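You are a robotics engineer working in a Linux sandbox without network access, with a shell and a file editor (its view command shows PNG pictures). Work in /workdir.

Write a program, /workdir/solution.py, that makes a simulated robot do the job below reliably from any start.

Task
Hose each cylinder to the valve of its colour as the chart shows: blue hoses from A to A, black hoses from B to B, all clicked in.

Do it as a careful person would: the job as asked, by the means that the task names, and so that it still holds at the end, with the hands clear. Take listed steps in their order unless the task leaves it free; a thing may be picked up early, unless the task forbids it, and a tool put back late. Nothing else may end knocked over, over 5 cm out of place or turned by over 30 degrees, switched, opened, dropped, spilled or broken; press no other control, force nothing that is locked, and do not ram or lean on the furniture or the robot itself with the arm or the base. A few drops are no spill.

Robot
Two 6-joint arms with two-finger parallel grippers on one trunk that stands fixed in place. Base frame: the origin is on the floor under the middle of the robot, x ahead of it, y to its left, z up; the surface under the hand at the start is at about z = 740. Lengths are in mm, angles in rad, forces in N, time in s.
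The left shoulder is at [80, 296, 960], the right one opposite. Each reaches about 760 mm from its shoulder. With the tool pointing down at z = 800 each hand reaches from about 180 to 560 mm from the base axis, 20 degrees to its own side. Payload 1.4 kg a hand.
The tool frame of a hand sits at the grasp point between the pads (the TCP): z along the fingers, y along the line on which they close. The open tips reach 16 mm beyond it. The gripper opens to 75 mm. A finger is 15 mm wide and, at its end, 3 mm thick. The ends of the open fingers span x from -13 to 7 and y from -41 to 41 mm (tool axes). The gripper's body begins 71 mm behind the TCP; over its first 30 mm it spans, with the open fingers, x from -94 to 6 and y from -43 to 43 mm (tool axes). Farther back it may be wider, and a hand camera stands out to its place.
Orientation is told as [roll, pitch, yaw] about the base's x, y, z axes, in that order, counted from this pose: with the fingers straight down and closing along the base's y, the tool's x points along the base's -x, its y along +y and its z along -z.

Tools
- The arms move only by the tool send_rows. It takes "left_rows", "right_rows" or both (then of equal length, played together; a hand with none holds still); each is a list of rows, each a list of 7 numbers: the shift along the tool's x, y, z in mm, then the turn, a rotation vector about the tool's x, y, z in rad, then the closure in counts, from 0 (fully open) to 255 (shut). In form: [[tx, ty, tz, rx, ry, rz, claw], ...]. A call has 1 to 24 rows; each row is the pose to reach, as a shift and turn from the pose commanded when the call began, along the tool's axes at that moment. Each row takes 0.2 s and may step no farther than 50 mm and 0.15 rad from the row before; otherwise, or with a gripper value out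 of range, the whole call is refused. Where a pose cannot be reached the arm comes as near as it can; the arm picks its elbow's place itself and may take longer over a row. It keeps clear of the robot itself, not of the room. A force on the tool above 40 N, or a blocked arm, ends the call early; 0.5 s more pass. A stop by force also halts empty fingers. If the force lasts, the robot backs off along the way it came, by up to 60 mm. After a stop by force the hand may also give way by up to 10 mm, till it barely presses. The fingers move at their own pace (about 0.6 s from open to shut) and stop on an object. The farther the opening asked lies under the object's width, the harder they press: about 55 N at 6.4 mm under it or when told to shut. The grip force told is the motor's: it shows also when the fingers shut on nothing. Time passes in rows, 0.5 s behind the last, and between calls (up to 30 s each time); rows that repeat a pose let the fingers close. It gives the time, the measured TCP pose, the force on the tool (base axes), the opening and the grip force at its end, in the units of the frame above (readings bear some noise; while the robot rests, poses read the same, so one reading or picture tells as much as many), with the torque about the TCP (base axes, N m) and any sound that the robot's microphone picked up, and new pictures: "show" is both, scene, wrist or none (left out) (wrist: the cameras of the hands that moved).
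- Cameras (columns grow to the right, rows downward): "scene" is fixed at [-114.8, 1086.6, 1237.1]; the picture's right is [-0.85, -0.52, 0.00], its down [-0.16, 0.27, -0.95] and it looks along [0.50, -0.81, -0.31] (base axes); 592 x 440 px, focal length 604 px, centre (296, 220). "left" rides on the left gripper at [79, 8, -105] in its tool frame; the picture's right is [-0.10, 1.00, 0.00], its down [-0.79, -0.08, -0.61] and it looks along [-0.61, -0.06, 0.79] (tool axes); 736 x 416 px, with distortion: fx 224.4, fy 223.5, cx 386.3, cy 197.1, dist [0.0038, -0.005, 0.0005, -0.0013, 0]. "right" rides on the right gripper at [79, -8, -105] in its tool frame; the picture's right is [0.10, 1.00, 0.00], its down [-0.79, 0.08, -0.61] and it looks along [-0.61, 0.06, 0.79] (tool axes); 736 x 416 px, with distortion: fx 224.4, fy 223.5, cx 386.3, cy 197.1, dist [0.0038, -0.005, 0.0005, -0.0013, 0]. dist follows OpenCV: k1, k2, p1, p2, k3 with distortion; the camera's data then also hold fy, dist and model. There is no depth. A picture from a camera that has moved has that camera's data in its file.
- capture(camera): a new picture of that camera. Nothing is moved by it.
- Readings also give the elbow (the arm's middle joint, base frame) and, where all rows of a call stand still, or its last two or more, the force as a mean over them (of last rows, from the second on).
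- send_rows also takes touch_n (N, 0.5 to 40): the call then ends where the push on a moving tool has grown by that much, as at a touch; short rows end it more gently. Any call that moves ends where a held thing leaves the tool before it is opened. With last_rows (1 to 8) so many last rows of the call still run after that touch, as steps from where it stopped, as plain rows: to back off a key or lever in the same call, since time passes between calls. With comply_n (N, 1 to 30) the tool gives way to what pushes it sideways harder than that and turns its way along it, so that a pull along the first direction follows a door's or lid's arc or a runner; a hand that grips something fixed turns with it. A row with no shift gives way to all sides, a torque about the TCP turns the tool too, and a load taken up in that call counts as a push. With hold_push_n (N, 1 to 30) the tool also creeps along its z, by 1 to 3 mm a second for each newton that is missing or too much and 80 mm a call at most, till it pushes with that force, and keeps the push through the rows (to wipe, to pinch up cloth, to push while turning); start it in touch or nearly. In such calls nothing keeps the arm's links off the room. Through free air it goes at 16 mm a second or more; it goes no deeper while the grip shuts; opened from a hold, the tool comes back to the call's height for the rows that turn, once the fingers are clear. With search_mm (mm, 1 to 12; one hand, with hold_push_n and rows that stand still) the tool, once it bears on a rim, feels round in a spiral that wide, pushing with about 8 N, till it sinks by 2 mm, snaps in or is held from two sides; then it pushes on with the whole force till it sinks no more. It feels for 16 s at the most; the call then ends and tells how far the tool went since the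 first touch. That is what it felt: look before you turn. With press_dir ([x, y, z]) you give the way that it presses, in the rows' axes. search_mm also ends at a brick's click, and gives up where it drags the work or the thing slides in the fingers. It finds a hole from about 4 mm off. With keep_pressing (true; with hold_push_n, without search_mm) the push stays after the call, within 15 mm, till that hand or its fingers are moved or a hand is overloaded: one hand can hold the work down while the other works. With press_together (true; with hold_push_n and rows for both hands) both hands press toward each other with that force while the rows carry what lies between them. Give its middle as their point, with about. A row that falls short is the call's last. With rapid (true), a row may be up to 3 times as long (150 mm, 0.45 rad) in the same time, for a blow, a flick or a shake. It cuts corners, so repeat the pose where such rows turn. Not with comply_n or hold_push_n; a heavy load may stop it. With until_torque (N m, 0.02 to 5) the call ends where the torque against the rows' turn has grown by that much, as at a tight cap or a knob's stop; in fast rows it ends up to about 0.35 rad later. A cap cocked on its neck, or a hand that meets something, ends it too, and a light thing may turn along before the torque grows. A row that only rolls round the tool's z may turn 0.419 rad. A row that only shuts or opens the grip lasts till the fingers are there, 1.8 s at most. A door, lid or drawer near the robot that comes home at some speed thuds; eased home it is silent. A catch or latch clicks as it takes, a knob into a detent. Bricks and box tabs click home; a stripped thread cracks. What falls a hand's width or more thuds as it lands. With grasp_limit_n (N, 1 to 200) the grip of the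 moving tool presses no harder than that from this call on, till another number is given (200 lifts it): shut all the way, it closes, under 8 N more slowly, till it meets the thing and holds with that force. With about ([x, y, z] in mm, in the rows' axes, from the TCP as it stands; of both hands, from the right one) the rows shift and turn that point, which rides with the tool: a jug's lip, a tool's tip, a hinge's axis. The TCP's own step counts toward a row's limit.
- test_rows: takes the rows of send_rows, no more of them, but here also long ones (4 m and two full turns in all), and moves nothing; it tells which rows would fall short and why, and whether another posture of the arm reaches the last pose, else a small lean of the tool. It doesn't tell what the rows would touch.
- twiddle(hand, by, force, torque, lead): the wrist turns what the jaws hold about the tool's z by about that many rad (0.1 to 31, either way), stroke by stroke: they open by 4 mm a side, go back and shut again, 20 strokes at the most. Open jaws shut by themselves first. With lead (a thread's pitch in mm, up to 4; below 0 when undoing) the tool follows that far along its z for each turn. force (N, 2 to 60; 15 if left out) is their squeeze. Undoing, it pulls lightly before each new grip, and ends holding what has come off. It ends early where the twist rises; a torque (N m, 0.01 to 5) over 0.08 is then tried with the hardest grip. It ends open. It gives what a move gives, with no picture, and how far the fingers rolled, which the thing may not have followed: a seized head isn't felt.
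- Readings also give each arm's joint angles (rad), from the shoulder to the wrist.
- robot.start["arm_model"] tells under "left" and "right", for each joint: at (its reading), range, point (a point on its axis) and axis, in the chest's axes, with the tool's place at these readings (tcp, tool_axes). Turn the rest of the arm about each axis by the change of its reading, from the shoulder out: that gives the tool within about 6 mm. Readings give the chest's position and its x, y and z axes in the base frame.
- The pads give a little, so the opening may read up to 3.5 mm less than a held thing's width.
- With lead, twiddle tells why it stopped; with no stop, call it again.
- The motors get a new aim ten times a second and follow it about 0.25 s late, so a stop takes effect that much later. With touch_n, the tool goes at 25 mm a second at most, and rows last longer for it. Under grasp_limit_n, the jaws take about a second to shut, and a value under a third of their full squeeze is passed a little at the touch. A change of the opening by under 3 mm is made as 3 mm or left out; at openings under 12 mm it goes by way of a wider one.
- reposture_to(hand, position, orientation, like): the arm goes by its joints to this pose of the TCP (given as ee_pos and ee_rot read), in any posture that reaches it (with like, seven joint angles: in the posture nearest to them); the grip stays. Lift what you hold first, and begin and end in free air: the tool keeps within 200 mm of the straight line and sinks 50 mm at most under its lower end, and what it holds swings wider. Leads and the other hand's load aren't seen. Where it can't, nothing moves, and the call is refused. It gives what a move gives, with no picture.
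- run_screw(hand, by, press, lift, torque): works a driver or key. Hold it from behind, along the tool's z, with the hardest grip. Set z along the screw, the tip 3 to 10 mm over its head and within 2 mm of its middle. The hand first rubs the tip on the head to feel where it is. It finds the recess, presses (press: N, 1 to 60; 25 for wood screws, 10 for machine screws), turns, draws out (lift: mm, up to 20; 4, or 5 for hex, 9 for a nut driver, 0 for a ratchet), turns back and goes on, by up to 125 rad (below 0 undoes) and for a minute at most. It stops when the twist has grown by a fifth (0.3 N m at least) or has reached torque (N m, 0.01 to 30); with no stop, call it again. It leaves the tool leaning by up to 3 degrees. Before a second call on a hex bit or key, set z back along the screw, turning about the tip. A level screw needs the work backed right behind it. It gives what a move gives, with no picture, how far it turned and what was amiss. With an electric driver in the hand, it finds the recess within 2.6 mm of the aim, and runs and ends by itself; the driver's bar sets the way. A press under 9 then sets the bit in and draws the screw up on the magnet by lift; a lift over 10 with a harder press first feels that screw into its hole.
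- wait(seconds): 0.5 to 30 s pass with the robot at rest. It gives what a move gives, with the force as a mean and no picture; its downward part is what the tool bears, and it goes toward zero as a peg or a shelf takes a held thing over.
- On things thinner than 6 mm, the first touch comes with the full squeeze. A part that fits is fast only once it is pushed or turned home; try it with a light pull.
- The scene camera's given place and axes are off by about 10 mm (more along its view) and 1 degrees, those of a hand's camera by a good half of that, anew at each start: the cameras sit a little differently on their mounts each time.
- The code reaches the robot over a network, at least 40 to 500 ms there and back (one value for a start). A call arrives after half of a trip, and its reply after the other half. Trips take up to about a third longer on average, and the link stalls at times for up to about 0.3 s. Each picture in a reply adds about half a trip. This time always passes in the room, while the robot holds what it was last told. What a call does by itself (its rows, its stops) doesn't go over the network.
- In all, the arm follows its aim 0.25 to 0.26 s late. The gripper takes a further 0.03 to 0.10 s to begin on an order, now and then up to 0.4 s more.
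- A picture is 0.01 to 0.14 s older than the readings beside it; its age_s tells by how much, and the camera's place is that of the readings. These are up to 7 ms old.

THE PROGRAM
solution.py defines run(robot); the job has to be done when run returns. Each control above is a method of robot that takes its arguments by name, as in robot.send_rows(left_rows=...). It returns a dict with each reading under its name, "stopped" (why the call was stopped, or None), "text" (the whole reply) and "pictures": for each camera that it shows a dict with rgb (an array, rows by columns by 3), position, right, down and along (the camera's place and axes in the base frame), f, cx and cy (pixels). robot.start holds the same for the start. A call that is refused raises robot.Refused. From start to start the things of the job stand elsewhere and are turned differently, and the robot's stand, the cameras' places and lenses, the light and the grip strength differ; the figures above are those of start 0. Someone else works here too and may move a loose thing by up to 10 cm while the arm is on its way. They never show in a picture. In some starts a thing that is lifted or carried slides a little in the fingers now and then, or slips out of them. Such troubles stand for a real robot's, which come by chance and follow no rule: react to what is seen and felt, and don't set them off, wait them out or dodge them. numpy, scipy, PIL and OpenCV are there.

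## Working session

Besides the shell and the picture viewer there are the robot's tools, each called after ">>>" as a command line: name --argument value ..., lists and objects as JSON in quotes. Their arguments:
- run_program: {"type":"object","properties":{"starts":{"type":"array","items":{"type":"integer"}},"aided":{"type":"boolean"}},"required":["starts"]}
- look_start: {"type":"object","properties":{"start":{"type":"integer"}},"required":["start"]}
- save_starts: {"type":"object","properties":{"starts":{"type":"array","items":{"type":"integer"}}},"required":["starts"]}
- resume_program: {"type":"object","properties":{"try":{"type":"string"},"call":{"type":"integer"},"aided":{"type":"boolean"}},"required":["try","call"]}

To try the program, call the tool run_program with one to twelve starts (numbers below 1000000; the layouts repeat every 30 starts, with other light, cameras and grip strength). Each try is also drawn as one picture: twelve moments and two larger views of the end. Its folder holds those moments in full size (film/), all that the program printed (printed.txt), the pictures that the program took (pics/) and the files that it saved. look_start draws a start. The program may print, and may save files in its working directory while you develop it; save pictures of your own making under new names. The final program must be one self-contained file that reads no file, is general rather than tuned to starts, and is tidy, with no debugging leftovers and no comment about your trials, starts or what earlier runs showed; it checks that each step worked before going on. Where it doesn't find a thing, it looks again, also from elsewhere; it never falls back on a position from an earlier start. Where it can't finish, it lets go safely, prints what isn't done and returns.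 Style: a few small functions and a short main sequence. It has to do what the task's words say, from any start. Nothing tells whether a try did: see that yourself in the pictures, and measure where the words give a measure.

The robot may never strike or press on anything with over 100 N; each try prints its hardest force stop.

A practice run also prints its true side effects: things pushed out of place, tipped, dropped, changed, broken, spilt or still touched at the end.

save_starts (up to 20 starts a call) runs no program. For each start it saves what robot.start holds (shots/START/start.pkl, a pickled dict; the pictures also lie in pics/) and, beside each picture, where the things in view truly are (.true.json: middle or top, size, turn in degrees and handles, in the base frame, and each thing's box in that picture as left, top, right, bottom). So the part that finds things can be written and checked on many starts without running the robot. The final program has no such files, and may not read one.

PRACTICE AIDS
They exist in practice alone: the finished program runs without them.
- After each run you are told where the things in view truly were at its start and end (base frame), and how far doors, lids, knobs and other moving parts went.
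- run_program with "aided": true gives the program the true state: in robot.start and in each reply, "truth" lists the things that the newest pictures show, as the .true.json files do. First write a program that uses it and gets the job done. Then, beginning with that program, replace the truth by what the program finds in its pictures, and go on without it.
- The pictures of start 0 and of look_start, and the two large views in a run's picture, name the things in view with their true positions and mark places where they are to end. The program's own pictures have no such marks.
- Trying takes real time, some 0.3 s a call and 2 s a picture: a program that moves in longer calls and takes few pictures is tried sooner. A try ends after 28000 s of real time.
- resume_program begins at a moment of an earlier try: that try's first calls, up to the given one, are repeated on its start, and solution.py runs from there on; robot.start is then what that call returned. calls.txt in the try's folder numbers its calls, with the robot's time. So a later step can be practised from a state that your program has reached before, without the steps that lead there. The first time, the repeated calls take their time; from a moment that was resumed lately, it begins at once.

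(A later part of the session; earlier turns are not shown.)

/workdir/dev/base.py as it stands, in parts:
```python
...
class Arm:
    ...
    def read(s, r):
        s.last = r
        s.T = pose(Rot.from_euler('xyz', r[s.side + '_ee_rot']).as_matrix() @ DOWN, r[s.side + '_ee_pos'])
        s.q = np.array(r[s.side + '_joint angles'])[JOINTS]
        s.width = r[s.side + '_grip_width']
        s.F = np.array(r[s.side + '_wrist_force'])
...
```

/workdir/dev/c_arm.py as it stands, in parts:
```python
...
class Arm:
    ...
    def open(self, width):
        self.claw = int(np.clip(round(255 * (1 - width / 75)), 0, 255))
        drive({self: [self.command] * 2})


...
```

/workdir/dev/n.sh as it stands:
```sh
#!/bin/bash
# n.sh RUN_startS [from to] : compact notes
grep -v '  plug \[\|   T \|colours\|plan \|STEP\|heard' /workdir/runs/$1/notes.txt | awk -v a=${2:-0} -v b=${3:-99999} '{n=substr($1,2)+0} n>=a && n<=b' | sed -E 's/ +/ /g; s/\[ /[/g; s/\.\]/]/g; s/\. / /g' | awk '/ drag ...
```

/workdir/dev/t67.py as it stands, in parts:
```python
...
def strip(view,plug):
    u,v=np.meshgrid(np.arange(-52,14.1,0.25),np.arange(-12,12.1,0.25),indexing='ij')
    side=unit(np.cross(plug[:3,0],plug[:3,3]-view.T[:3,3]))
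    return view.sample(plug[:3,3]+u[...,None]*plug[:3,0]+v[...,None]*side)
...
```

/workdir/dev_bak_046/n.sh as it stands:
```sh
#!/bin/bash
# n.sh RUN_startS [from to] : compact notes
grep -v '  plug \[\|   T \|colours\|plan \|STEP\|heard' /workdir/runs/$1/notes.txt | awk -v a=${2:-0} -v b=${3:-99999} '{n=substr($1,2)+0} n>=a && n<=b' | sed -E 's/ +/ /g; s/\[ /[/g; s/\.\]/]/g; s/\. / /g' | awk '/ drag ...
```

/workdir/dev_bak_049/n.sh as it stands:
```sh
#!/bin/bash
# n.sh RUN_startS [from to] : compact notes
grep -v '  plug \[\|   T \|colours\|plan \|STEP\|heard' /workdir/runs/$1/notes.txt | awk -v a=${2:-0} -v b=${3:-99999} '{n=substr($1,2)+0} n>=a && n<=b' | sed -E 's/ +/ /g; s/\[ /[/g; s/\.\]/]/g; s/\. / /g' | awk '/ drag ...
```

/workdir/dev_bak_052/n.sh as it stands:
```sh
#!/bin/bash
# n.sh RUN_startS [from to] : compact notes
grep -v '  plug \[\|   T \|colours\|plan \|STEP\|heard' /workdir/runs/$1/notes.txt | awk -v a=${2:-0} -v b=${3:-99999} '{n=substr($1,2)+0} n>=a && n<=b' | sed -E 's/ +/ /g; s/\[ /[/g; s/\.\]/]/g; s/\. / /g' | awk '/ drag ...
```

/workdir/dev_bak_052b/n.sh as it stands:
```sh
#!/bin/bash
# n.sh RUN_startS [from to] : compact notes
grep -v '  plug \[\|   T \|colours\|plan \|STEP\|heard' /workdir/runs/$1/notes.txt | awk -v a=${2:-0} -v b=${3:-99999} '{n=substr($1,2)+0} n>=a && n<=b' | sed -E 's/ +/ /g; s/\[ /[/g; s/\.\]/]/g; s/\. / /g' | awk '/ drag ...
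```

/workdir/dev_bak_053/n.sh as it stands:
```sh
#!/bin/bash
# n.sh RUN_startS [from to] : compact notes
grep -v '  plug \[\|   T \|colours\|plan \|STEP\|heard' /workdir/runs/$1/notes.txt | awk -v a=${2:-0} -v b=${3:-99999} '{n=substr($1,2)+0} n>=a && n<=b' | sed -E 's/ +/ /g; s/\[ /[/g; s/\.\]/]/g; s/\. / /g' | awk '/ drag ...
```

```bash
cd /workdir/dev; grep -n "plan\|plate " ../runs/055_start144/notes.txt | cut -c1-300; W=200 ./n.sh 055_start144 707 1365 | grep -v "  plug \|stay" | head -80; cat t25.py; ls ../runs/055_start144 ../runs/055_start144/film
```

```text
3:[38 73s] plan 9,7 0@-90/0@90 | 8,6 11@-65/294@55[-30,30] | 5,3 112@-80[-30,-30]/0@90 | 4,2 42@-55/344@65[0,32] | 0,10 23@-90/305@80[0,-32] | 1,11 694@-65*[-30,-30]/1@80 |
4:[38 73s] plate [387.455  77.32  778.262   0.001] 0.94 16
[707 1004s] DONE (0, 10) True
[723 1034s] pick right [461 -212 747] clutter 7 17 miss [-0.4 0.1 -4.7] 13.5 [-0.7 0.4 1.2]
[737 1072s] standing [(0.86, [234.0, -18.0, 740.0])]
[737 1072s] lifted 3.68
[745 1084s] take left [233.6 -17 741.4] axis [0.008 0.188 -0.982] miss [-2.14 1.97 0.74 -0 -0 0 ] 1.0 13.2
[749 1089s] top q0.41[-2.5 -0.1] q0.52[0.2 -1 ]
[755 1097s] land left [8.2 -1.4 6.1] [0 0 0 0 0 0] q0.39[-3.5 -0 ] 13.2 1 
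[766 1112s] drag left 59 hole -3.8 [10.6 2.5 0.7] ..2.. 3.0:[-1 -1.1 -1.3] 3.5:[-1.5 -1 -1 ] press 4.0 side 0.5 upright 1.1
[775 1123s] land left [6.5 -1.1 2.4] [8.3 -2.9 5.9] [-0 -0.01 -0 -0 -0.01 0.01] q0.28[-3.8 -0 ] 12.9 1 
[787 1132s] drag left 59 hole -1.4 [7.5 -2.5 -0.3] ..4.. 4.0:[-5.8 -0.4 0.1] 4.0:[-8.6 0.2 0 ] press 6.0 side 0.3 upright 1.2
[794 1142s] land left [9.4 -0.1 5.9] [-0 -0.01 -0 -0 -0.01 0.01] q0.41[-3.3 -0.2] 12.2 1 
[806 1151s] drag left 59 hole -0.4 [6.3 -2.8 -0.7] ..4.. 4.8:[-5.6 1.1 0.3] 4.8:[-9.9 0.8 -0.1] press 5.0 side 0.2 upright 1.0
[813 1161s] land left [8.5 -3.7 4.9] [-0 -0.01 -0 -0 -0.01 0.01] q0.44[-3.2 -0.2] 12.2 1 
[825 1175s] drag left 59 hole -0.7 [7 -5.7 -0.6] ..3.. 3.8:[-1.9 0 -0.9] 4.2:[-1.9 -0.2 -0.5] press 5.0 side -0.9 upright 0.6
[834 1186s] land left [8.7 -5.4 5 ] [11.4 0.1 7.9] [-0 -0.01 -0.01 -0.01 0 0.01] q0.46[-3.2 -0.2] 11.9 1 
[847 1202s] drag left 59 hole -0.6 [8.2 -0.6 -0.6] ..3.. 4.2:[-0.2 0.5 -0 ] 4.8:[-0 0.5 -0.1] press 7.0 side -0.4 upright 1.7
[892 1252s] MISHAP a plug did not go into its port
[904 1279s] standing [(0.88, [235.0, -3.0, 741.0])]
[904 1279s] lifted 3.8
[909 1287s] take left [230 -1.5 740.3] axis [0.008 0.182 -0.983] miss [-2.45 2.69 0.62 -0 -0.01 0 ] 1.0 13.5
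[913 1292s] top q0.51[-3.2 -0.1] q0.49[0.2 -1 ]
[921 1303s] land left [7.2 -1.5 4.6] [10.1 -3.6 5.8] [-0 -0 -0 -0 -0.01 -0 ] q0.27[-4 -0] 13.5 1 
[935 1318s] drag left 59 hole -2.4 [8.8 -3.1 0.2] ..4.. 3.5:[-0.2 -0.7 0.6] 4.0:[-0.5 -1 0.7] press 4.0 side 0.9 upright 3.2
[940 1322s] land right [11.5 0.7 7.9] [0 0 0 0 0 0] q0.53[0.5 -1 ] 13.5 1 
[956 1338s] drag right 56 hole 1.4 [9.2 1.2 -1.4] ..5.. 4.5:[-0.3 0.4 -1.4] 5.0:[-0.3 0.4 -1.1] press 4.0 side -0.6 upright 6.1
[957 1340s] pulse left 0.7 22 [0.4 -2.6 -1.6] [1.2 -3.4 -1.3] sunk 2.8 False
[959 1344s] pulse left -2.5 22 [1 -2.7 -0.2] [1.1 -2.6 -0.4] sunk 2.0 False
[968 1357s] land left [7.6 -0.6 2.4] [9.3 -2.1 7.5] [-0.01 -0.01 -0 -0.01 -0 0.01] q0.29[-4.2 -0 ] 13.5 1 
[980 1366s] drag left 59 hole -2.0 [7.2 -4 -0 ] ..4.. 3.5:[-7.9 -0 0.6] 3.5:[-9.5 -0.4 0.5] press 4.0 side 0.3 upright 1.0
[987 1376s] land left [10.7 -1.3 6.9] [-0.01 -0.01 -0 -0.01 -0 0.01] q0.27[-4.2 -0 ] 13.5 1 
[1004 1394s] drag left 59 hole -2.2 [7.2 -4.2 0 ] ..5.. 4.0:[-3.5 -1 -0 ] 4.5:[-3.7 -1 0.1] press 6.0 side 0.8 upright 1.7
[1011 1404s] land left [11.3 0.9 7.6] [-0.01 -0.01 -0 -0.01 -0 0.01] q0.27[-4.2 -0 ] 13.2 1 
[1021 1411s] drag left 59 hole -1.8 [8.6 -2.7 -0.1] ..3.. 3.2:[-6.6 0.1 -9.7] 3.8:[-10.6 0.9 -9.5] press 5.0 side 0.3 upright 10.5
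[1030 1424s] land left [14.3 3.6 11.1] [13.2 -1.2 9.5] [-0.01 -0.01 -0 -0 -0.01 0.01] q0.27[6.2 -0 ] 13.2 1 
[1032 1425s] drag left 59 hole 3.0 [-1 -11.7 -7.4] 3.2:[-5.8 -7.6 -9.6] press 5.0 side 0.0 upright 2.6
[1039 1436s] land left [8.9 -3.5 5.8] [-0.01 -0.01 -0 -0 -0.01 0.01] q0.31[-4.2 -0 ] 13.2 1 
[1047 1442s] drag left 59 hole -1.6 [-0.7 -13.7 -0.2] ..2.. 4.2:[-7 -2.7 0.4] 4.2:[-11 0.7 0.7] press 7.0 side 0.5 upright 1.0
[1056 1456s] land left [10.4 -2.4 4.6] [-0.01 -0.01 -0 -0 -0.01 0.01] q0.23[-4.2 -0 ] 13.2 1 
[1072 1472s] drag left 59 hole -2.0 [8.5 -3.9 -0 ] ..5.. 3.5:[-5.8 -0.7 -10.8] 3.5:[-5.9 -0.6 -10.7] press 4.0 side 0.7 upright 12.0
[1073 1474s] pulse left 0.7 22 [0.5 -2.7 -10.8] [1.7 -2.6 -12.3] sunk 13.6 False
[1075 1478s] pulse left -2.5 22 [2.2 -2.4 -11 ] [2.7 -2.8 -11.3] sunk 12.6 False
[1077 1483s] pulse left 3.8 22 [2.5 -4.1 -12.6] [1.6 -3.1 -13.1] sunk 14.4 False
[1079 1487s] pulse left 7.0 22 [1.9 -4.2 -13.1] [2 -4.2 -13.1] sunk 14.4 False
[1081 1490s] pulse left 10.1 22 [2 -4.2 -12.5] [2.2 -4.3 -12.5] sunk 13.8 False
[1083 1495s] pulse left 13.3 28 [1.6 -4 -12.7] [2.4 -4.3 -13.1] sunk 14.3 False
[1085 1501s] pulse left -5.6 22 [6.8 2.2 -10.3] [7.3 2.6 -10.8] sunk 12.1 False
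[1128 1548s] MISHAP a plug did not go into its port
[1140 1574s] standing [(0.87, [237.0, 3.0, 741.0]), (0.66, [207.0, -3.0, 741.0])]
[1140 1574s] lifted 4.4
[1146 1584s] take left [232 1.6 742.2] axis [0.019 0.178 -0.984] miss [-2.98 2.72 0.95 -0.01 -0.01 0.01] 1.0 11.9
[1150 1589s] top q0.41[-1.8 -0.2] q0.49[0.2 -1 ]
[1156 1598s] land left [8.4 -0.1 4.5] [0 0 0 0 0 0] q0.25[-1.8 -0.2] 11.6 1 
[1184 1622s] drag left 59 hole -4.2 [8.4 -1 0.9] ..11.. 6.0:[-8.2 0 0.9] 6.5:[-8.5 0 0.9] press 4.0 side 0.4 upright 5.2
[1189 1627s] land right [12.4 0.7 8.9] [0 0 0 0 0 0] q0.49[0.2 -1 ] 13.5 1 
[1205 1643s] drag right 56 hole 1.0 [9.2 3.1 -1.3] ..5.. 3.5:[0.2 0.4 -1 ] 4.0:[0.2 0.4 -1 ] press 4.0 side -0.7 upright 6.6
[1206 1644s] pulse left 0.7 20 [-6.5 0.3 -1.8] [-6.7 0.9 -2.2] sunk 5.7 False
[1208 1648s] pulse left -2.5 20 [-6.1 0.9 -2.2] [-5.8 0.6 -1.9] sunk 5.4 False
[1210 1653s] pulse left 3.8 22 [-4.9 -0.5 -1.6] [-4.9 -0.6 -1.9] sunk 5.4 False
[1212 1657s] pulse left 7.0 22 [-5.1 -0.5 -1.5] [-5.2 -0.5 -1.3] sunk 4.8 False
[1214 1660s] pulse left 10.1 22 [-5.4 -0.5 -1 ] [-5 -0.6 -1 ] sunk 4.5 False
[1216 1664s] pulse left 13.3 22 [-5 -0.5 -0.4] [-5 -0.2 -0.1] sunk 3.6 False
[1218 1670s] pulse left -5.6 20 [-4.9 1 -1.6] [-4.4 0.8 -1.4] sunk 4.9 False
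[1227 1683s] land left [6 -4.3 0.5] [8.9 1.7 6.4] [0 -0.01 -0 -0.01 -0 0.01] q0.26[-1.8 -0.2] 11.6 1 
[1245 1696s] drag left 59 hole -3.1 [8.4 -0.7 0.4] ..7.. 3.5:[-9.7 -0.4 0 ] 4.0:[-10.5 -0.5 0.5] press 4.0 side 0.3 upright 0.8
[1252 1706s] land left [10 0.2 5.8] [0 -0.01 -0 -0.01 -0 0.01] q0.29[-1.5 -0.1] 11.6 1 
[1270 1724s] drag left 59 hole -3.2 [7.8 -1.3 0.5] ..6.. 4.0:[-6.6 -0.8 -0.1] 4.5:[-6.7 -0.8 -0.1] press 6.0 side 0.5 upright 4.3
[1271 1726s] pulse left 0.7 22 [-5.9 -1.8 -2.8] [-4.8 -3.3 -3.4] sunk 4.9 False
[1273 1730s] pulse left -2.5 22 [-5 -2.6 -3.2] [-5.4 -2.3 -3.7] sunk 5.2 False
[1275 1734s] pulse left 3.8 22 [-4.5 -3.4 -2.9] [-5.5 -2.3 -3 ] sunk 4.5 False
[1277 1738s] pulse left 7.0 22 [-4.5 -3 -2.2] [-4.5 -3.1 -2.2] sunk 3.7 False
[1279 1742s] pulse left 10.1 22 [-4.7 -3 -1.7] [-4.4 -3.2 -1.5] sunk 3.0 False
[1281 1748s] pulse left -5.6 22 [-5 -1.9 -2.4] [-4.8 -2.3 -2.7] sunk 4.2 False
[1283 1754s] pulse left 13.3 27 [-3.9 -3 -1 ] [-5 -1.6 -1.2] sunk 2.7 False
[1290 1764s] land left [9.3 1 5.6] [0 -0.01 -0 -0.01 -0 0.01] q0.27[-1.5 -0.1] 11.6 1 
[1306 1780s] drag left 59 hole -2.0 [8.5 0.4 -0 ] ..5.. 3.0:[-7.9 -0.7 -7.4] 3.0:[-8.4 -0.6 -7.2] press 4.0 side 0.1 upright 11.9
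[1307 1782s] pulse left -1.0 22 [-5.9 -1.7 -10.6] [-5.3 -1.8 -10.8] sunk 12.1 False
[1309 1786s] pulse left -4.2 22 [-4.6 -1.4 -11 ] [-4.4 -1.7 -11.1] sunk 12.5 False
[1311 1790s] pulse left 2.1 22 [-4.5 -3.4 -10.8] [-5 -3.2 -10.8] sunk 12.1 False
[1313 1794s] pulse left 5.3 22 [-5.4 -2.8 -10.5] [-5.1 -3 -10.6] sunk 11.9 False
[1315 1798s] pulse left 8.4 22 [-5.1 -3.3 -10.3] [-5.4 -2.9 -10 ] sunk 11.3 False
from view import *
import os
if os.path.exists("/workdir/v/m.png"): os.remove("/workdir/v/m.png")
ims=[]
for a in sys.argv[2:]:
    s,ns=a.split(':')
    S={r['n']:(c,p,r) for c,p,r in shots(sys.argv[1]+'_start'+s)}
    for n in map(int,ns.split(',')):
        n=max(k for k in S if k<=n); c,p,r=S[n]; im=bgr(p); cv2.putText(im,'%s:%d %s'%(s,n,c),(5,15),0,0.5,(0,255,255),1); ims.append(im)
        print(s,n,[(np.array(t['centre'],int).tolist(),t.get('tilt')) for t in r.get('truth',[]) if 'plug' in t['name'] and (abs(t['centre'][1])<150 or t['centre'][2]>750)])
mont(ims,'/workdir/v/m.png',2)
../runs/055_start144:
calls.txt
film
film.png
log.pkl
notes.txt
pics
printed.txt
solution.py

../runs/055_start144/film:
00_0s.png
01_50s.png
02_107s.png
03_178s.png
04_278s.png
05_434s.png
06_662s.png
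07_818s.png
08_1009s.png
09_1244s.png
10_1530s.png
11_1856s.png
```

```bash
cd /workdir/dev; python3 t25.py 055 144:755,766,847,935 127:841,927
```

```text
144 755 [([400, 194, 787], 3), ([345, 56, 788], 4), ([456, 194, 787], 3), ([401, 55, 788], 3), ([345, 195, 788], 3), ([456, 56, 788], 4), ([456, 142, 788], 4), ([400, -39, 787], 3), ([345, -39, 788], 4), ([400, 142, 788], 4)]
144 763 [([400, 194, 787], 3), ([345, 56, 788], 4), ([456, 194, 787], 3), ([400, 55, 788], 3), ([345, 195, 787], 3), ([456, 56, 788], 4), ([456, 142, 788], 4), ([400, -39, 787], 3), ([345, -39, 788], 4), ([400, 142, 788], 4)]
144 844 [([400, 194, 788], 3), ([345, 55, 788], 4), ([456, 194, 787], 3), ([400, 55, 787], 1), ([345, 195, 788], 5), ([456, 56, 788], 4), ([456, 142, 788], 4), ([400, -39, 787], 3), ([345, -39, 788], 4), ([400, 142, 788], 4)]
144 933 [([400, 194, 788], 3), ([345, 55, 788], 4), ([456, 194, 787], 3), ([400, 55, 787], 1), ([345, 195, 788], 5), ([456, 56, 788], 4), ([456, 142, 788], 4), ([400, -39, 787], 3), ([344, -39, 788], 4), ([400, 142, 788], 4)]
127 841 [([400, -44, 788], 4), ([456, 94, 788], 3), ([400, 94, 788], 3), ([344, -44, 788], 4), ([344, 96, 788], 4), ([456, -44, 788], 4), ([456, 42, 788], 4), ([400, -140, 787], 2), ([344, -139, 788], 4), ([400, 42, 788], 3)]
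127 924 [([400, -44, 788], 4), ([456, 94, 788], 3), ([400, 94, 788], 4), ([344, -44, 788], 4), ([344, 95, 788], 1), ([456, -44, 788], 5), ([456, 42, 788], 4), ([400, -140, 787], 2), ([344, -139, 788], 4), ([400, 42, 788], 3)]
```

View /workdir/v/m.png

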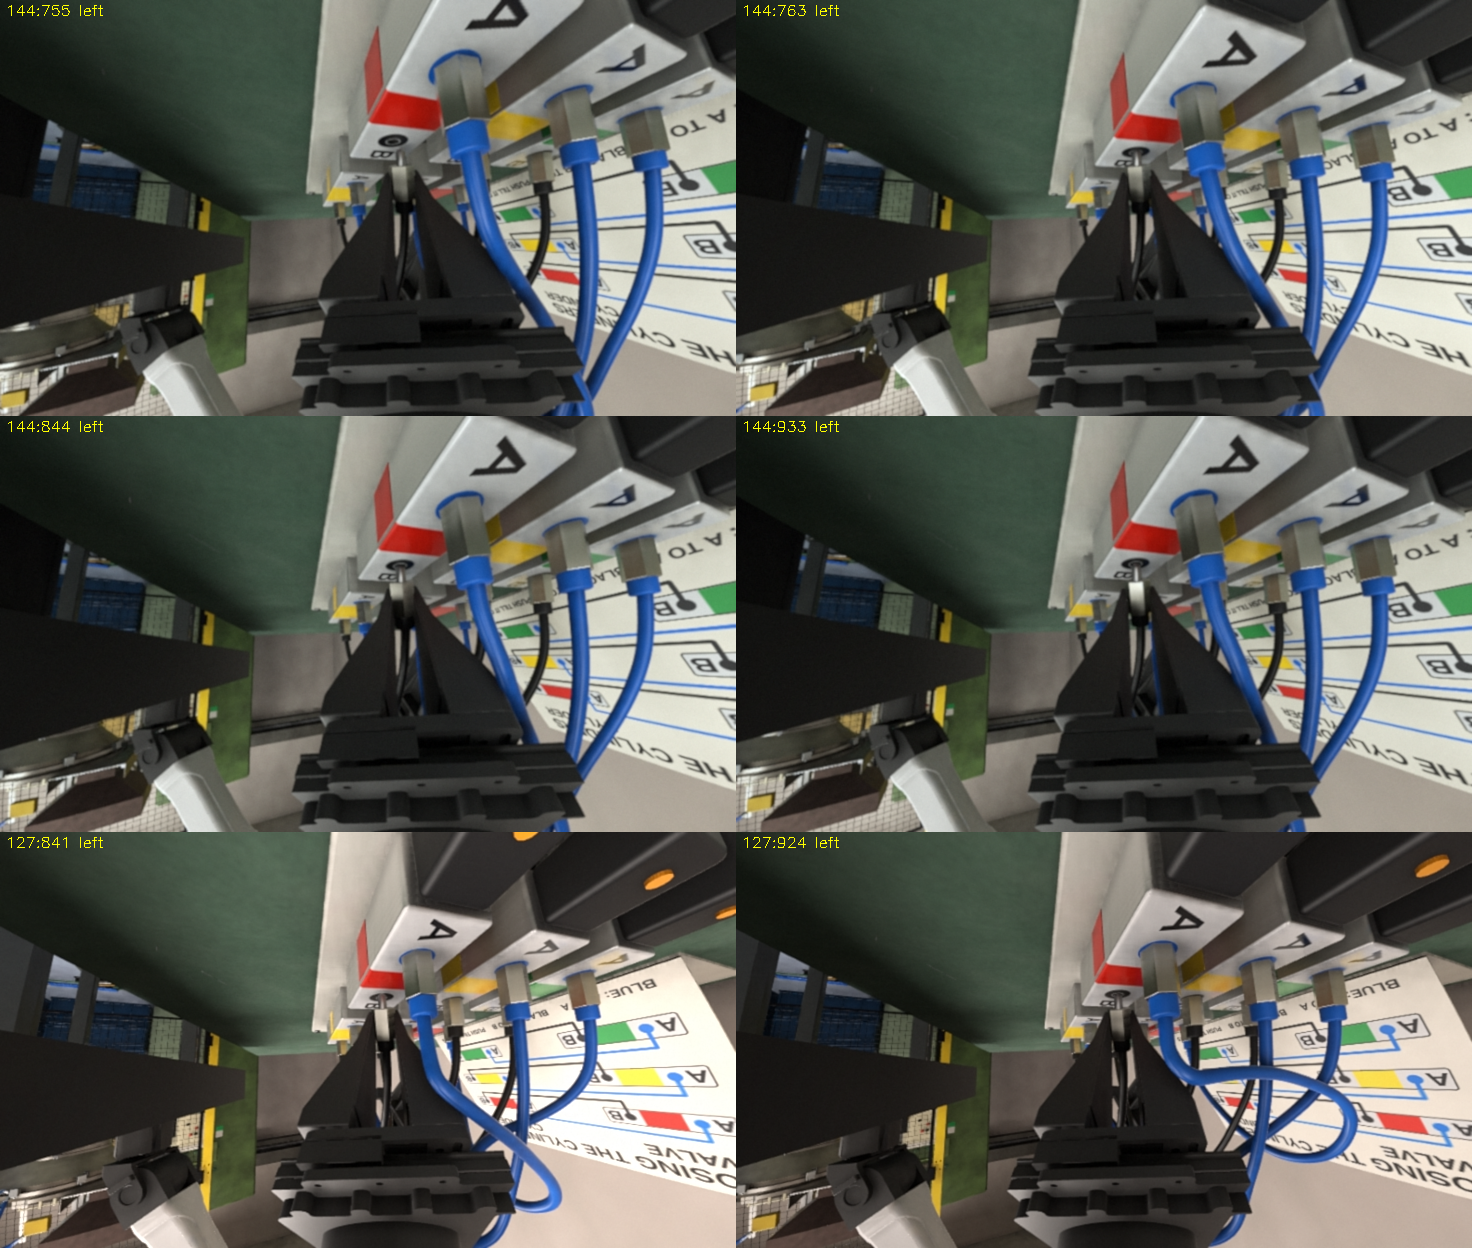

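```bash
cd /workdir/dev; cat > t98.py <<'EOF'
import sys,glob,re
port=sys.argv[2]
for run in sys.argv[1].split(','):
  for d in sorted(glob.glob('/workdir/runs/%s_start*'%run)):
    L=open(d+'/notes.txt').read().split('\n')
    pl=[l for l in L if '] plan ' in l]; pt=[l for l in L if '] plate ' in l]
    if not pl: continue
    items=[x.strip() for x in pl[0].split('plan ')[1].split('|') if x.strip()]
    k=[i for i,x in enumerate(items) if x.startswith(port+' ')][0]
    pos=re.findall(r'[-\d.]+',pt[0].split('plate')[1])[:2]
    cur=False; out=[]
    for l in L:
        if 'STEP' in l: cur='(%s)'%port.replace(',',', ') in l
        if not cur: continue
        if '] take ' in l: out.append('T%s:%s'%(l.split()[3][0],' '.join(l.split()[-2:])))
        if '] top ' in l: out.append(re.sub(r'q0\.\d+','',l.split('top ')[1]).replace(' ',',').replace(',,',',').replace('[,','['))
        if '] drag ' in l: out.append('%s%s'%(l.split()[3][0],l.split()[-1]))
        if '] pulse ' in l: out.append('%s%s'%(l.split()[3][0].upper(),'*' if 'True' in l else '.'))
    print(d[-12:].replace('_start',':'),'%.0f,%.0f'%tuple(map(float,pos)),k,items[k].split(' ')[1],' '.join(out).replace('. L','.').replace('. R','.')[:170])
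EOF
python3 t98.py 052,053,055 1,11
```

```text
052:102 490,131 3 223@-35[-30,-30]/1@80 Tl:] 13.4 [-3.8,0.,],[-1.,-1.7] l4.7 r6.3 L* R*
052:105 494,-18 4 223@-35[-30,-30]/1@80 Tl:] 12.9 [-1.,,0.5],[0.2,-2.5] l4.8 r4.8 L.* R*
052:109 498,-23 4 223@-35[-30,-30]/1@80 Tl:] 13.3 [-2.5,0.4],[-1.,-2.2] l4.7 r4.2 L.* R*
052:113 485,-73 4 223@-35[-30,-30]/1@80 
/052:68 391,69 5 620@-65*[-30,-30]/1@80 Tl:] 11.8 [-2.,,0.5],[2.,-0.5] l-0.1 l2.9 r6.3 L.... l3.4 L.... l1.0 l0.9 l1.0 l0.4 Tl:] 11.8 [-2.5,0.2],[2.,-0.5] l4.5 r5.5 L...* R*
/052:71 387,-13 4 959@-70[-30,-30]/1@80 Tl:] 13.1 [-2.8,-0.9],[-1.7,-2.2] l2.3 l2.5 l3.0 r0.6 r3.9 L.. l2.8 L.. l2.4 l3.1 L.. Tl:0.01] 12.1 [-1.,-0.4],[-1.7,-2.2] l3.9 r4.1 L.... l3.6 L.... l5.6 L.... Tl:0.01] 
/052:74 396,-21 5 620@-65*[-30,-30]/1@80 
/052:81 512,104 3 223@-35[-30,-30]/1@80 Tl:] 0.0 Tl:0.01] 0.2 Tl:] 5.1 Tl:] 4.6 Tl:] 12.1 [-0.2,-0.5],[0.,-2.5] l6.5 r6.6 L* R*
/052:92 398,-19 5 620@-65*[-30,-30]/1@80 Tl:0.01] 11.9 [-0.,,0.2],[-1.2,-1.2] l4.9 r3.8 L.* R*
/052:95 488,76 4 223@-35[-30,-30]/1@80 Tl:0.01] 13.6 [0.2,1.,],[0.,-1.5] l5.3 r5.5 L* R*
/052:96 460,17 4 234@-40[-30,-30]/1@80 Tl:] 11.8 [-1.5,0.5],[-1.,-2.2] l6.6 r6.1 L* R*
/052:99 499,-18 4 223@-35[-30,-30]/1@80 Tl:] 13.5 [-1.,,0.4],[0.5,-2.,] l4.4 r5.7 L.* R*
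053:113 485,-73 4 223@-35[-30,-30]/1@80 Tl:] 11.9 [-2.5,1.7],[-0.8,-3.,] l6.8 r5.7 L....* R*
053:120 495,28 4 223@-35[-30,-30]/1@80 Tl:] 13.7 [-2.8,0.4],[-2.2,-1.,] l5.9 r4.9 L* R*
053:121 450,-34 5 294@-40[-30,-30]/1@80 Tl:0.01] 11.7 [-0.,,0.9],[-1.2,-2.,] l1.7 l33.5 l1.1 l4.3 r5.3 L..* R*
053:123 457,-13 4 324@-50[-30,-30]/1@80 Tl:] 13.4 [-1.8,0.4],[0.,-1.5] l1.5 l1.0 l0.6 l1.2 l0.7 Tl:] 13.4 [-1.5,0.,],[0.,-1.5] l5.1 r5.4 L....... l5.5 L....... l-6.0 l-1.0 l0.4 l2.8 L.. Tl:] 13.4 [-1.2,0.,],[-0
053:124 495,17 4 223@-35[-30,-30]/1@80 Tl:] 13.7 [-1.,,1.2],[-0.8,-2.2] l5.2 r5.8 L.* R*
053:127 404,-14 5 614@-65*[-30,-30]/1@80 
053:130 398,-26 5 614@-65*[-30,-30]/1@80 Tl:] 11.8 [-0.8,0.7],[-2.8,-2.,] l6.4 r4.6 L....* R*
053:133 492,18 4 223@-35[-30,-30]/1@80 Tl:] 13.3 [-1.8,0.5],[-1.2,-1.,] l4.5 r6.3 L..* R*
053:136 413,69 5 572@-60*[-30,-30]/1@80 
053:137 490,29 4 223@-35[-30,-30]/1@80 Tl:] 13.4 [-1.5,-0.7],[-0.8,-1.2] l5.1 r5.7 L* R*
/053:71 387,-13 4 959@-70[-30,-30]/1@80 
/053:92 397,-20 5 614@-65*[-30,-30]/1@80 Tl:0.01] 11.9 [-1.7,0.2],[-1.2,-1.,] l5.0 r5.5 L....* R*
055:123 457,-13 5 382@-50[-30,-30]/1@80 Tl:0.0 13.4 [-1.5,0.8],[-1.5,-1.7] l5.9 r5.6 L* R*
055:127 403,-15 5 614@-65*[-30,-30]/1@80 Tl:1.0 13.6 [-3.,,0.8],[0.,-0.7] l1.0 l1.3 l2.2 l3.3 r5.8 L.. l0.6 l2.8 L.. l2.1 l3.4 L.. Tl:1.0 11.9 [-2.5,0.1],[0.,-1.] l4.1 r5.4 L....... l3.4 L....... l4.4 L.......
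055:138 449,86 4 324@-50[-30,-30]/1@80 Tl:0.0 13.7 [-3.,-0.6],[-3.,-0.7] l7.1 r5.3 L* R*
055:140 395,-23 5 712@-65*[-30,-30]/1@80 
055:141 511,105 3 223@-35[-30,-30]/1@80 Tl:0.0 13.3 [1.7,-0.9],[-0.7,-1.2] l6.5 r6.5 L* R*
055:142 459,66 4 324@-50[-30,-30]/1@80 
055:144 387,77 5 694@-65*[-30,-30]/1@80 Tl:1.0 13.2 [-2.5,-0.1],[0.2,-1.,] l1.1 l1.2 l1.0 l0.6 l1.7 Tl:1.0 13.5 [-3.2,-0.1],[0.2,-1.,] l3.2 r6.1 L.. l1.0 l1.7 l10.5 l2.6 l1.0 l12.0 L....... Tl:1.0 11.9 [-1.8,-0
055:145 496,-75 4 223@-35[-30,-30]/1@80 Tl:1.0 11.9 [1.3,0.6],[0.5,-1.5] l5.0 r6.9 L...* R*
055:146 444,118 4 324@-50[-30,-30]/1@80 
055:147 445,-21 5 382@-50[-30,-30]/1@80 Tl:0.5 13.8 [-1.,,0.8],[-0.2,-1.,] l5.1 r5.9 L* R*
055:148 496,66 4 223@-35[-30,-30]/1@80 Tl:0.0 13.3 [-2.5,0.,],[-0.,-2.] l5.4 r8.0 L.* R*
055:149 503,-42 4 223@-35[-30,-30]/1@80 Tl:0.0 13.3 [0.5,0.4],[1.5,-2.,] l4.2 r7.0 L* R*
```

```bash
cd /workdir/dev; cat p5.py; cat t42.py | head -40; for h in 0,10 8,6 4,2; do echo == $h; python3 t98.py 053,055 $h | awk '{print}' | cut -c1-150; done
```

```text
from p3 import *
for p in PL:
    put(p); G['dbg']=lambda *a:print(p[:3],*a[1:]); plan(plate,HOSES)
# offline: survey logic on the saved survey pictures of a run
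from view import *
import time
G={'dbg':dbg,'keep':keep}
for f in 'a_geom b_kin c_arm d_plate e_plugs f_fetch'.split(): exec(open(f+'.py').read(),G)
globals().update(G)
def setup(d):
    L=load(d); st=[r for r in L if r.get('tag')=='cal'][0]['st']; arms=offline_arms(G,L,st)
    plate=Plate(arms); plate.place=st['place']; return L,arms,plate
def view_at(L,arms,n):
    r=[r for r in L if r['n']==n and r.get('pictures')][0]; side=list(r['pictures'])[0]
    last=[x for x in L if x['n']<n and x.get('call') in('send_rows','wait')][-1]
    for a in arms: a.note(last)
    arm=arms[side=='right']; return arm,View(r['pictures'][side],arm.tool@arm.eye())
if __name__=='__main__':
    L,arms,plate=setup(sys.argv[1]); col=sys.argv[2]; looks=[]; hoses=[]; ims=[]
    for n in map(int,sys.argv[3].split(',')):
        arm,v=view_at(L,arms,n); lk=Look(v,col,arm.tool[:3,3]+[100,0,0],280); looks.append(lk); m=np.dstack([lk.tube,0*lk.tube,lk.bare]); im=np.ascontiguousarray(np.uint8(v.rgb)[...,::-1]); ims.append(im); len(sys.argv)>4 and ims.append(np.uint8(m*255))
        for p in lk.plugs:
            h=Lying(lk,p)
            print(n,h.plug[:3,3].round(),round(np.degrees(heading_of(h.plug))),'clutter %.0f seen %.2f alone %.2f turn %.0f'%(h.clutter,h.seen.mean(),h.alone.mean(),np.degrees(h.headings[-1]-h.headings[0])),h.whole,'room %.0f'%pick_room(arm,plate,h.plug))
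            if h.whole: hoses.append(h)
            if 1:
                for q,a in zip(v.project(h.points),h.alone): cv2.circle(im,tuple(np.int32(q)),1,(255,255,0) if not h.whole else (0,255,255) if a else (0,0,255),-1)
    for h in sorted(hoses,key=lambda h:h.cost)[:1]:
        t=time.time(); P=plan_drag(arm,plate,looks,h,[]); pl=free_places(arm,plate,looks,h.bend)[0]
        print('drag',h.plug[:3,3].round(),P and [p[:3,3].round() for p in [P[0],P[1][1],P[1][-1]]],pl[:3,3],np.degrees(heading_of(pl)),time.time()-t)
        if P:
            M=P[1][-1]@inv(P[0])
            for v,im in zip([l.view for l in looks],ims):
                for q in v.project(apply(M,h.points)): cv2.circle(im,tuple(np.int32(q)),1,(255,0,255),-1)
                cv2.circle(im,tuple(np.int32(v.project(apply(P[0],[0,0,13])))),6,(255,0,255),1)
    mont(ims,'/workdir/v/m.png',2)
== 0,10
053:113 485,-73 3 0@-90/305@80[0,-32] Tr:] 13.5 [0.2,1.7],[-4.,-1.] r7.8 l5.4 R* L*
053:120 495,28 3 0@-90/406@80*[-30,-30] Tr:] 13.7 [1.5,1.2],[0.3,-0.2] r6.5 l5.6 R* L*
053:121 450,-34 4 23@-90/305@80[0,-32] Tr:] 13.5 [2.,2.],[-1.8,-1.,] r7.9 l5.9 R....* L*
053:123 457,-13 3 0@-90/305@80[0,-32] Tr:] 13.4 [1.3,1.5],[-0.5,-0.6] r8.2 l5.0 R* L*
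053:124 495,17 3 0@-90/331@80[-30,-30] Tr:] 13.7 [1.2,1.2],[-1.8,-1.4] r7.5 l5.0 R* L*
053:127 404,-14 4 23@-90/305@80[0,-32] Tr:] 12.2 [1.,1.5],[1.,-0.5] r7.4 l3.9 R* L*
053:130 398,-26 4 23@-90/305@80[0,-32] Tr:] 11.8 [2.8,1.,],[-0.8,-1.7] r5.9 l5.4 R* L*
053:133 492,18 3 0@-90/325@80[-30,-30] Tr:] 13.6 [2.3,0.7],[0.8,-0.7] r7.8 l4.6 R* L*
053:136 413,69 4 23@-90/305@80[0,-32] 
053:137 490,29 3 0@-90/399@80[-30,-30] Tr:] 13.4 [2.2,1.2],[-1.,-0.8] r7.9 l5.7 R* L*
/053:71 387,-13 3 0@-90/305@80[0,-32] 
/053:92 397,-20 4 23@-90/305@80[0,-32] Tr:] 11.9 [-0.7,0.5],[1.,-0.7] r5.9 l4.7 R* L*
055:123 457,-13 4 23@-90/305@80[0,-32] Tr:0.5 12.2 [-0.5,1.7],[0.3,-0.9] r7.8 l5.1 R* L*
055:127 403,-15 4 23@-90/305@80[0,-32] Tr:1.0 13.6 [1.2,1.,],[1.,-0.2] r7.4 l5.1 R* L*
055:138 449,86 3 0@-90/325@80[-30,-30] Tr:0.5 13.4 [2.5,0.2],[2.2,0.5] r7.0 l4.9 R* L*
055:140 395,-23 4 23@-90/305@80[0,-32] Tr:0.5 0.0 Tr:0.5 12.0 [-1.5,1.2],[0.,0.] r-6.2 r10.3 r-5.4 r-5.7 r8.4 Tr:1.0 1.8 Tr:1.0 13.5 [-1.5,1.2],[3.5,-
055:141 511,105 0 1@-85/547@20* Tr:0.0 13.7 [0.7,0.7],[0.5,-0.4] r7.9 l4.5 R* L*
055:142 459,66 3 0@-90/325@80[-30,-30] Tr:0.0 13.6 [2.7,-0.,],[0.2,-0.4] r8.4 l4.5 R* L*
055:144 387,77 4 23@-90/305@80[0,-32] Tr:1.0 13.5 [0.5,-1.2],[-0.2,-0.9] r6.1 l4.4 R..* L*
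055:145 496,-75 3 0@-90/305@80[0,-32] Tr:0.0 13.8 [1.8,1.2],[-1.3,0.,] r9.6 l6.5 R* L.*
055:146 444,118 3 0@-85/325@80[-30,-30] Tr:1.0 11.9 [-0.2,1.5],[0.,-0.] r2.5 r2.5 r7.7 l4.9 R....... r6.5 R....... r7.3 r6.4 R....... Tr:0.5 0.0 Tr:0.
055:147 445,-21 4 23@-90/305@80[0,-32] Tr:0.5 13.5 [3.,2.],[0.8,-0.5] r7.7 l4.6 R* L*
055:148 496,66 3 0@-90/478@80*[-30,-30] Tr:0.0 13.7 [1.3,0.5],[-0.,-0.9] r9.8 l5.5 R* L*
055:149 503,-42 3 0@-90/325@80[-30,-30] Tr:0.0 13.6 [1.7,1.2],[-0.7,-1.3] r8.4 l5.2 R* L*
== 8,6
053:113 485,-73 1 11@-65/294@55[-30,30] Tr:] 13.5 [0.5,2.,],[-3.8,-1.2] r5.4 l5.9 R* L*
053:120 495,28 1 11@-65/294@55[-30,30] Tr:] 13.3 [1.5,1.,],[0.,-0.2] r6.7 l5.5 R* L*
053:121 450,-34 1 11@-65/294@55[-30,30] Tr:] 13.5 [4.5,2.2],[-0.5,-0.8] r6.7 l5.1 R* L...*
053:123 457,-13 1 11@-65/294@55[-30,30] Tr:] 13.4 [0.5,1.2],[-0.3,-0.4] r6.8 l5.5 R* L*
053:124 495,17 1 11@-65/294@55[-30,30] Tr:] 13.7 [1.,1.7],[-0.8,-1.,] r5.7 l5.9 R* L*
053:127 404,-14 1 11@-65/294@55[-30,30] Tr:] 13.6 [1.5,1.5],[1.5,-0.7] r5.9 l5.2 R* L*
053:130 398,-26 1 11@-65/294@55[-30,30] Tr:] 11.8 [-1.,,0.7],[-0.5,-1.5] r4.6 l4.6 R....* L*
053:133 492,18 1 11@-65/294@55[-30,30] Tr:] 13.6 [1.5,1.2],[0.,-0.2] r6.2 l5.3 R* L*
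053:136 413,69 1 11@-65/294@55[-30,30] Tr:] 0.0 Tr:] 0.0 Tr:] 0.0 Tr:] 13.1 [-1.,,0.7],[1.5,-1.3] r1.5 r2.4 r1.6 r3.6 l4.7 R...* L*
053:137 490,29 1 11@-65/294@55[-30,30] Tr:] 13.4 [1.,1.],[-1.,-0.6] r6.9 l6.3 R* L*
/053:71 387,-13 1 11@-65/294@55[-30,30] Tr:] 0.0
/053:92 397,-20 1 11@-65/294@55[-30,30] Tr:] 11.9 [0.8,0.,],[0.5,-0.5] r6.6 l5.2 R* L*
055:123 457,-13 1 11@-65/294@55[-30,30] Tr:0.5 12.2 [0.8,1.5],[1.,-0.7] r7.5 l5.9 R* L*
055:127 403,-15 1 11@-65/294@55[-30,30] Tr:0.0 13.6 [2.8,1.,],[0.5,-0.8] r7.8 l4.8 R* L*
055:138 449,86 1 11@-65/294@55[-30,30] Tr:0.0 13.4 [0.5,0.,],[0.3,0.4] r4.5 l5.7 R* L*
055:140 395,-23 1 11@-65/294@55[-30,30] Tr:1.0 13.5 [-0.8,1.2],[-1.5,-0.2] r6.1 l5.4 R.* L*
055:141 511,105 2 11@-65/309@55[-30,30] Tr:0.0 13.7 [0.2,0.5],[0.5,-0.2] r4.6 l4.4 R* L*
055:142 459,66 1 11@-65/294@55[-30,30] Tr:0.0 13.6 [1.2,-0.2],[0.5,-0.5] r8.1 l5.7 R* L*
055:144 387,77 1 11@-65/294@55[-30,30] Tr:1.0 13.5 [-0.5,-1.7],[-0.2,-0.2] r6.0 l4.7 R.* L*
055:145 496,-75 1 11@-65/294@55[-30,30] Tr:0.0 13.5 [0.8,1.,],[-1.,-0.7] r7.6 l7.6 R* L*
055:146 444,118 1 11@-65/294@55[-30,30] Tr:0.5 13.5 [1.,1.2],[0.5,-0.8] r9.0 l5.5 R.* L*
055:147 445,-21 1 11@-65/294@55[-30,30] Tr:0.5 12.0 [2.,1.5],[1.,-0.7] r5.9 l5.8 R* L*
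055:148 496,66 1 11@-65/294@55[-30,30] Tr:0.0 13.7 [2.5,1.,],[0.,-0.7] r9.1 l7.2 R* L*
055:149 503,-42 1 11@-65/294@55[-30,30] Tr:0.0 13.6 [2.5,1.,],[-1.,-1.3] r7.2 l6.5 R* L*
== 4,2
053:113 485,-73 5 86@-55[-30,30]/318@35[-30,30] Tr:] 13.8 [1.5,2.,],[-3.5,-0.3] r3.6 l5.0 R..* L*
053:120 495,28 5 86@-55[-30,30]/318@35[-30,30] Tr:] 13.7 [2.8,1.,],[0.5,0.2] r8.1 r1.5 r1.3 r3.4 r-3.5 Tr:-0.01] 12.1 [2.5,1.,],[0.,-0.4] r6.0 l1.4 l4
053:121 450,-34 3 42@-55/294@55[-30,30] Tr:] 13.2 [4.2,1.7],[-0.5,-0.8] r5.4 l5.9 R.* L*
053:123 457,-13 5 86@-55[-30,30]/328@35[-30,30] 
053:124 495,17 5 86@-55[-30,30]/318@35[-30,30] Tr:] 13.3 [2.5,1.7],[-1.5,-0.1] r2.4 r2.2 r2.4 r0.7 r2.9 [2.5,1.5],[-2.2,-0.2] r3.8 l4.9 R....... r1.7 
053:127 404,-14 3 42@-55/295@60[-30,30] Tr:-0.01] 12.2 [2.8,1.5],[1.3,-0.2] r0.2 r4.7 l4.9 R.* L*
053:130 398,-26 3 42@-55/344@65[0,32] Tr:] 11.8 [1.5,1.,],[-0.5,-1.2] r5.5 l5.0 R....* L*
053:133 492,18 5 86@-55[-30,30]/318@35[-30,30] Tr:] 13.6 [0.8,1.2],[-0.5,-0.2] r6.8 l5.5 R* L*
053:136 413,69 3 42@-55/294@55[-30,30] 
053:137 490,29 5 86@-55[-30,30]/318@35[-30,30] Tr:] 13.7 [2.8,1.,],[-1.5,-0.6] r5.5 l5.5 R* L*
/053:71 387,-13 5 86@-55[-30,30]/432@65[-30,30] 
/053:92 397,-20 3 42@-55/344@65[0,32] Tr:] 11.9 [0.2,0.2],[-0.5,-0.5] r5.9 l4.8 R.* L*
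055:123 457,-13 3 42@-55/294@55[-30,30] Tr:0.0 13.4 [1.2,1.5],[0.5,-0.7] r7.0 l4.9 R* L*
055:127 403,-15 3 42@-55/295@60[-30,30] Tr:1.0 13.6 [1.,0.7],[-0.,-0.2] r6.7 l5.5 R.* L*
055:138 449,86 5 86@-55[-30,30]/318@35[-30,30] Tr:0.5 13.4 [-1.8,-0.,],[2.2,0.5] r4.0 l4.9 R* L*
055:140 395,-23 3 42@-55/344@65[0,32] Tr:1.0 13.5 [1.3,1.2],[-0.8,0.,] r6.0 l5.2 R.* L*
055:141 511,105 5 86@-55[-30,30]/318@35[-30,30] Tr:0.0 13.3 [-0.8,0.5],[0.3,-0.2] r9.0 l4.9 R* L*
055:142 459,66 5 86@-55[-30,30]/318@35[-30,30] 
055:144 387,77 3 42@-55/344@65[0,32] Tr:1.0 13.5 [3.3,-1.2],[-0.,-0.2] r5.5 l5.0 R.* L*
055:145 496,-75 5 86@-55[-30,30]/318@35[-30,30] Tr:1.0 13.5 [1.7,1.,],[-2.,-0.7] r6.8 l5.5 R.* L*
055:146 444,118 5 86@-55[-30,30]/318@35[-30,30] 
055:147 445,-21 3 42@-55/294@55[-30,30] Tr:0.5 13.5 [2.2,1.5],[0.5,-0.7] r5.8 l1.9 l4.2 R* L*
055:148 496,66 5 86@-55[-30,30]/318@35[-30,30] Tr:0.0 13.3 [2.8,1.,],[0.,-0.2] r9.1 l4.8 R....* L*
055:149 503,-42 5 86@-55[-30,30]/318@35[-30,30] Tr:0.0 13.6 [-0.2,1.2],[-2.,-1.1] r7.5 l5.5 R* L*
```

```bash
cd /workdir/dev; W=190 ./n.sh 055_start142 276 560 | grep -v "  plug \|stay" | head -50; grep "   T " ../runs/055_start142/notes.txt | sed -n 3,8p | cut -c1-200
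```

```text
[276 367s] DONE (8, 6) True
[292 395s] pick right [447 -206 747] clutter 0 3 miss [-0.6 0.2 -1.8] 13.6 [-0.3 -0.3 2.1]
[305 428s] standing []
[305 428s] MISHAP the free plug was not seen standing
[318 456s] standing [(0.76, [325.0, -18.0, 741.0]), (0.64, [310.0, -44.0, 740.0]), (0.62, [354.0, -11.0, 741.0])]
[318 456s] lifted -3.3
[325 467s] take left [315.6 -21.2 740.2] axis [0.018 0.457 -0.889] miss [-1.48 -0.39 0.8 -0 -0 0 ] 1.0 0.0
[327 470s] MISHAP the fingers missed the free plug
[340 498s] standing [(0.82, [322.0, -10.0, 741.0]), (0.72, [336.0, 4.0, 741.0]), (0.67, [308.0, -28.0, 740.0])]
[340 498s] lifted -0.08
[347 512s] take left [322.5 -14.4 742.2] axis [0.063 0.364 -0.929] miss [-4.78 1.7 3.74 -0.01 -0 0.01] 1.0 0.0
[349 516s] MISHAP the fingers missed the free plug
[372 562s] pick right [393 -148 747] clutter 6 0 miss [-0.5 -0.1 -3.1] 13.6 [0.2 0 -0.5]
[385 597s] standing [(0.77, [328.0, -8.0, 741.0]), (0.75, [295.0, -32.0, 741.0]), (0.7, [309.0, -7.0, 741.0])]
[385 597s] lifted 2.56
[395 609s] take left [328.1 -15.7 742.7] axis [0.325 0.317 -0.891] miss [5.01 2.66 0.43 -0.01 0.02 -0.05] 0.0 0.0
[397 613s] MISHAP the fingers missed the free plug
[410 641s] standing [(0.82, [296.0, -20.0, 740.0]), (0.75, [309.0, -1.0, 741.0]), (0.71, [275.0, -28.0, 741.0])]
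[410 641s] lifted 6.75
[419 657s] take left [284.4 -17.6 740.4] axis [-0.014 0.295 -0.955] miss [3.39 -6.47 0.9 0.02 0.01 -0.03] 0.0 4.4
[421 660s] MISHAP the fingers missed the free plug
[434 687s] standing [(0.82, [290.0, -11.0, 741.0]), (0.75, [309.0, 1.0, 741.0]), (0.68, [314.0, -17.0, 741.0])]
[434 687s] lifted 10.29
[443 699s] take left [272 -21.5 742.7] axis [-0.199 0.392 -0.898] miss [3.6 -9.94 3.19 0.03 0.02 -0 ] 0.0 0.0
[445 703s] MISHAP the fingers missed the free plug
[468 748s] pick right [248 -284 747] clutter 16 1 miss [-0.6 0.7 -1.7] 12.0 [0 0.3 1.8]
[480 779s] standing [(0.8, [269.0, 17.0, 741.0]), (0.74, [256.0, -9.0, 741.0]), (0.71, [270.0, 17.0, 741.0])]
[480 779s] lifted 2.9
[488 790s] take left [257.3 1.4 741.6] axis [-0.281 0.379 -0.881] miss [1.32 -6.14 2.05 0.02 0.01 0 ] 0.0 0.0
[490 794s] MISHAP the fingers missed the free plug
[503 821s] standing [(0.78, [263.0, 3.0, 741.0]), (0.72, [291.0, 18.0, 741.0]), (0.67, [249.0, -9.0, 741.0])]
[503 821s] lifted 4.1
[508 830s] take left [262.5 -8.8 739.8] axis [-0.279 0.195 -0.94 ] miss [-0.69 0.16 1.02 0 0 0 ] 0.5 0.0
[510 833s] MISHAP the fingers missed the free plug
[523 860s] standing [(0.81, [263.0, 1.0, 741.0]), (0.76, [282.0, 19.0, 741.0]), (0.69, [251.0, -13.0, 741.0])]
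[523 860s] lifted 4.75
[529 870s] take left [263.1 -10.3 739.5] axis [-0.298 0.195 -0.934] miss [-1.65 0.54 1.14 0 -0 -0 ] 0.5 0.0
[531 874s] MISHAP the fingers missed the free plug
[552 917s] pinch right [284 -158 756] [0.6 0.7 0.5] 4.8 [-0.1 0.3 2.4] to [374 -468 766]
[305 428s]    T ([450, -40, 787], 3) ([506, 142, 787], 2) ([422, -181, 749], 69)
[318 456s]    T ([450, -40, 787], 3) ([506, 142, 787], 2) ([422, -181, 749], 68)
[340 498s]    T ([450, -40, 787], 3) ([506, 142, 787], 2) ([421, -180, 750], 67)
[385 597s]    T ([450, -39, 787], 3) ([506, 142, 787], 2) ([421, -180, 749], 68)
[410 641s]    T ([450, -39, 787], 3) ([506, 142, 787], 2) ([421, -180, 749], 68)
[434 687s]    T ([450, -39, 787], 3) ([506, 142, 787], 2) ([421, -180, 749], 68)
```

```bash
cd /workdir/dev; python3 t25.py 055 142:290,304,319,341 | cut -c1-200
```

```text
142 288 [([506, 194, 787], 2), ([450, 55, 787], 1), ([450, -40, 787], 3), ([506, 142, 787], 2)]
142 303 [([506, 194, 787], 2), ([450, 55, 787], 1), ([450, -40, 787], 3), ([506, 142, 787], 2)]
142 318 [([506, 194, 787], 2), ([450, 55, 787], 1), ([450, -40, 787], 3), ([506, 142, 787], 2)]
142 340 [([506, 194, 787], 2), ([450, 55, 787], 1), ([450, -40, 787], 3), ([506, 142, 787], 2)]
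```

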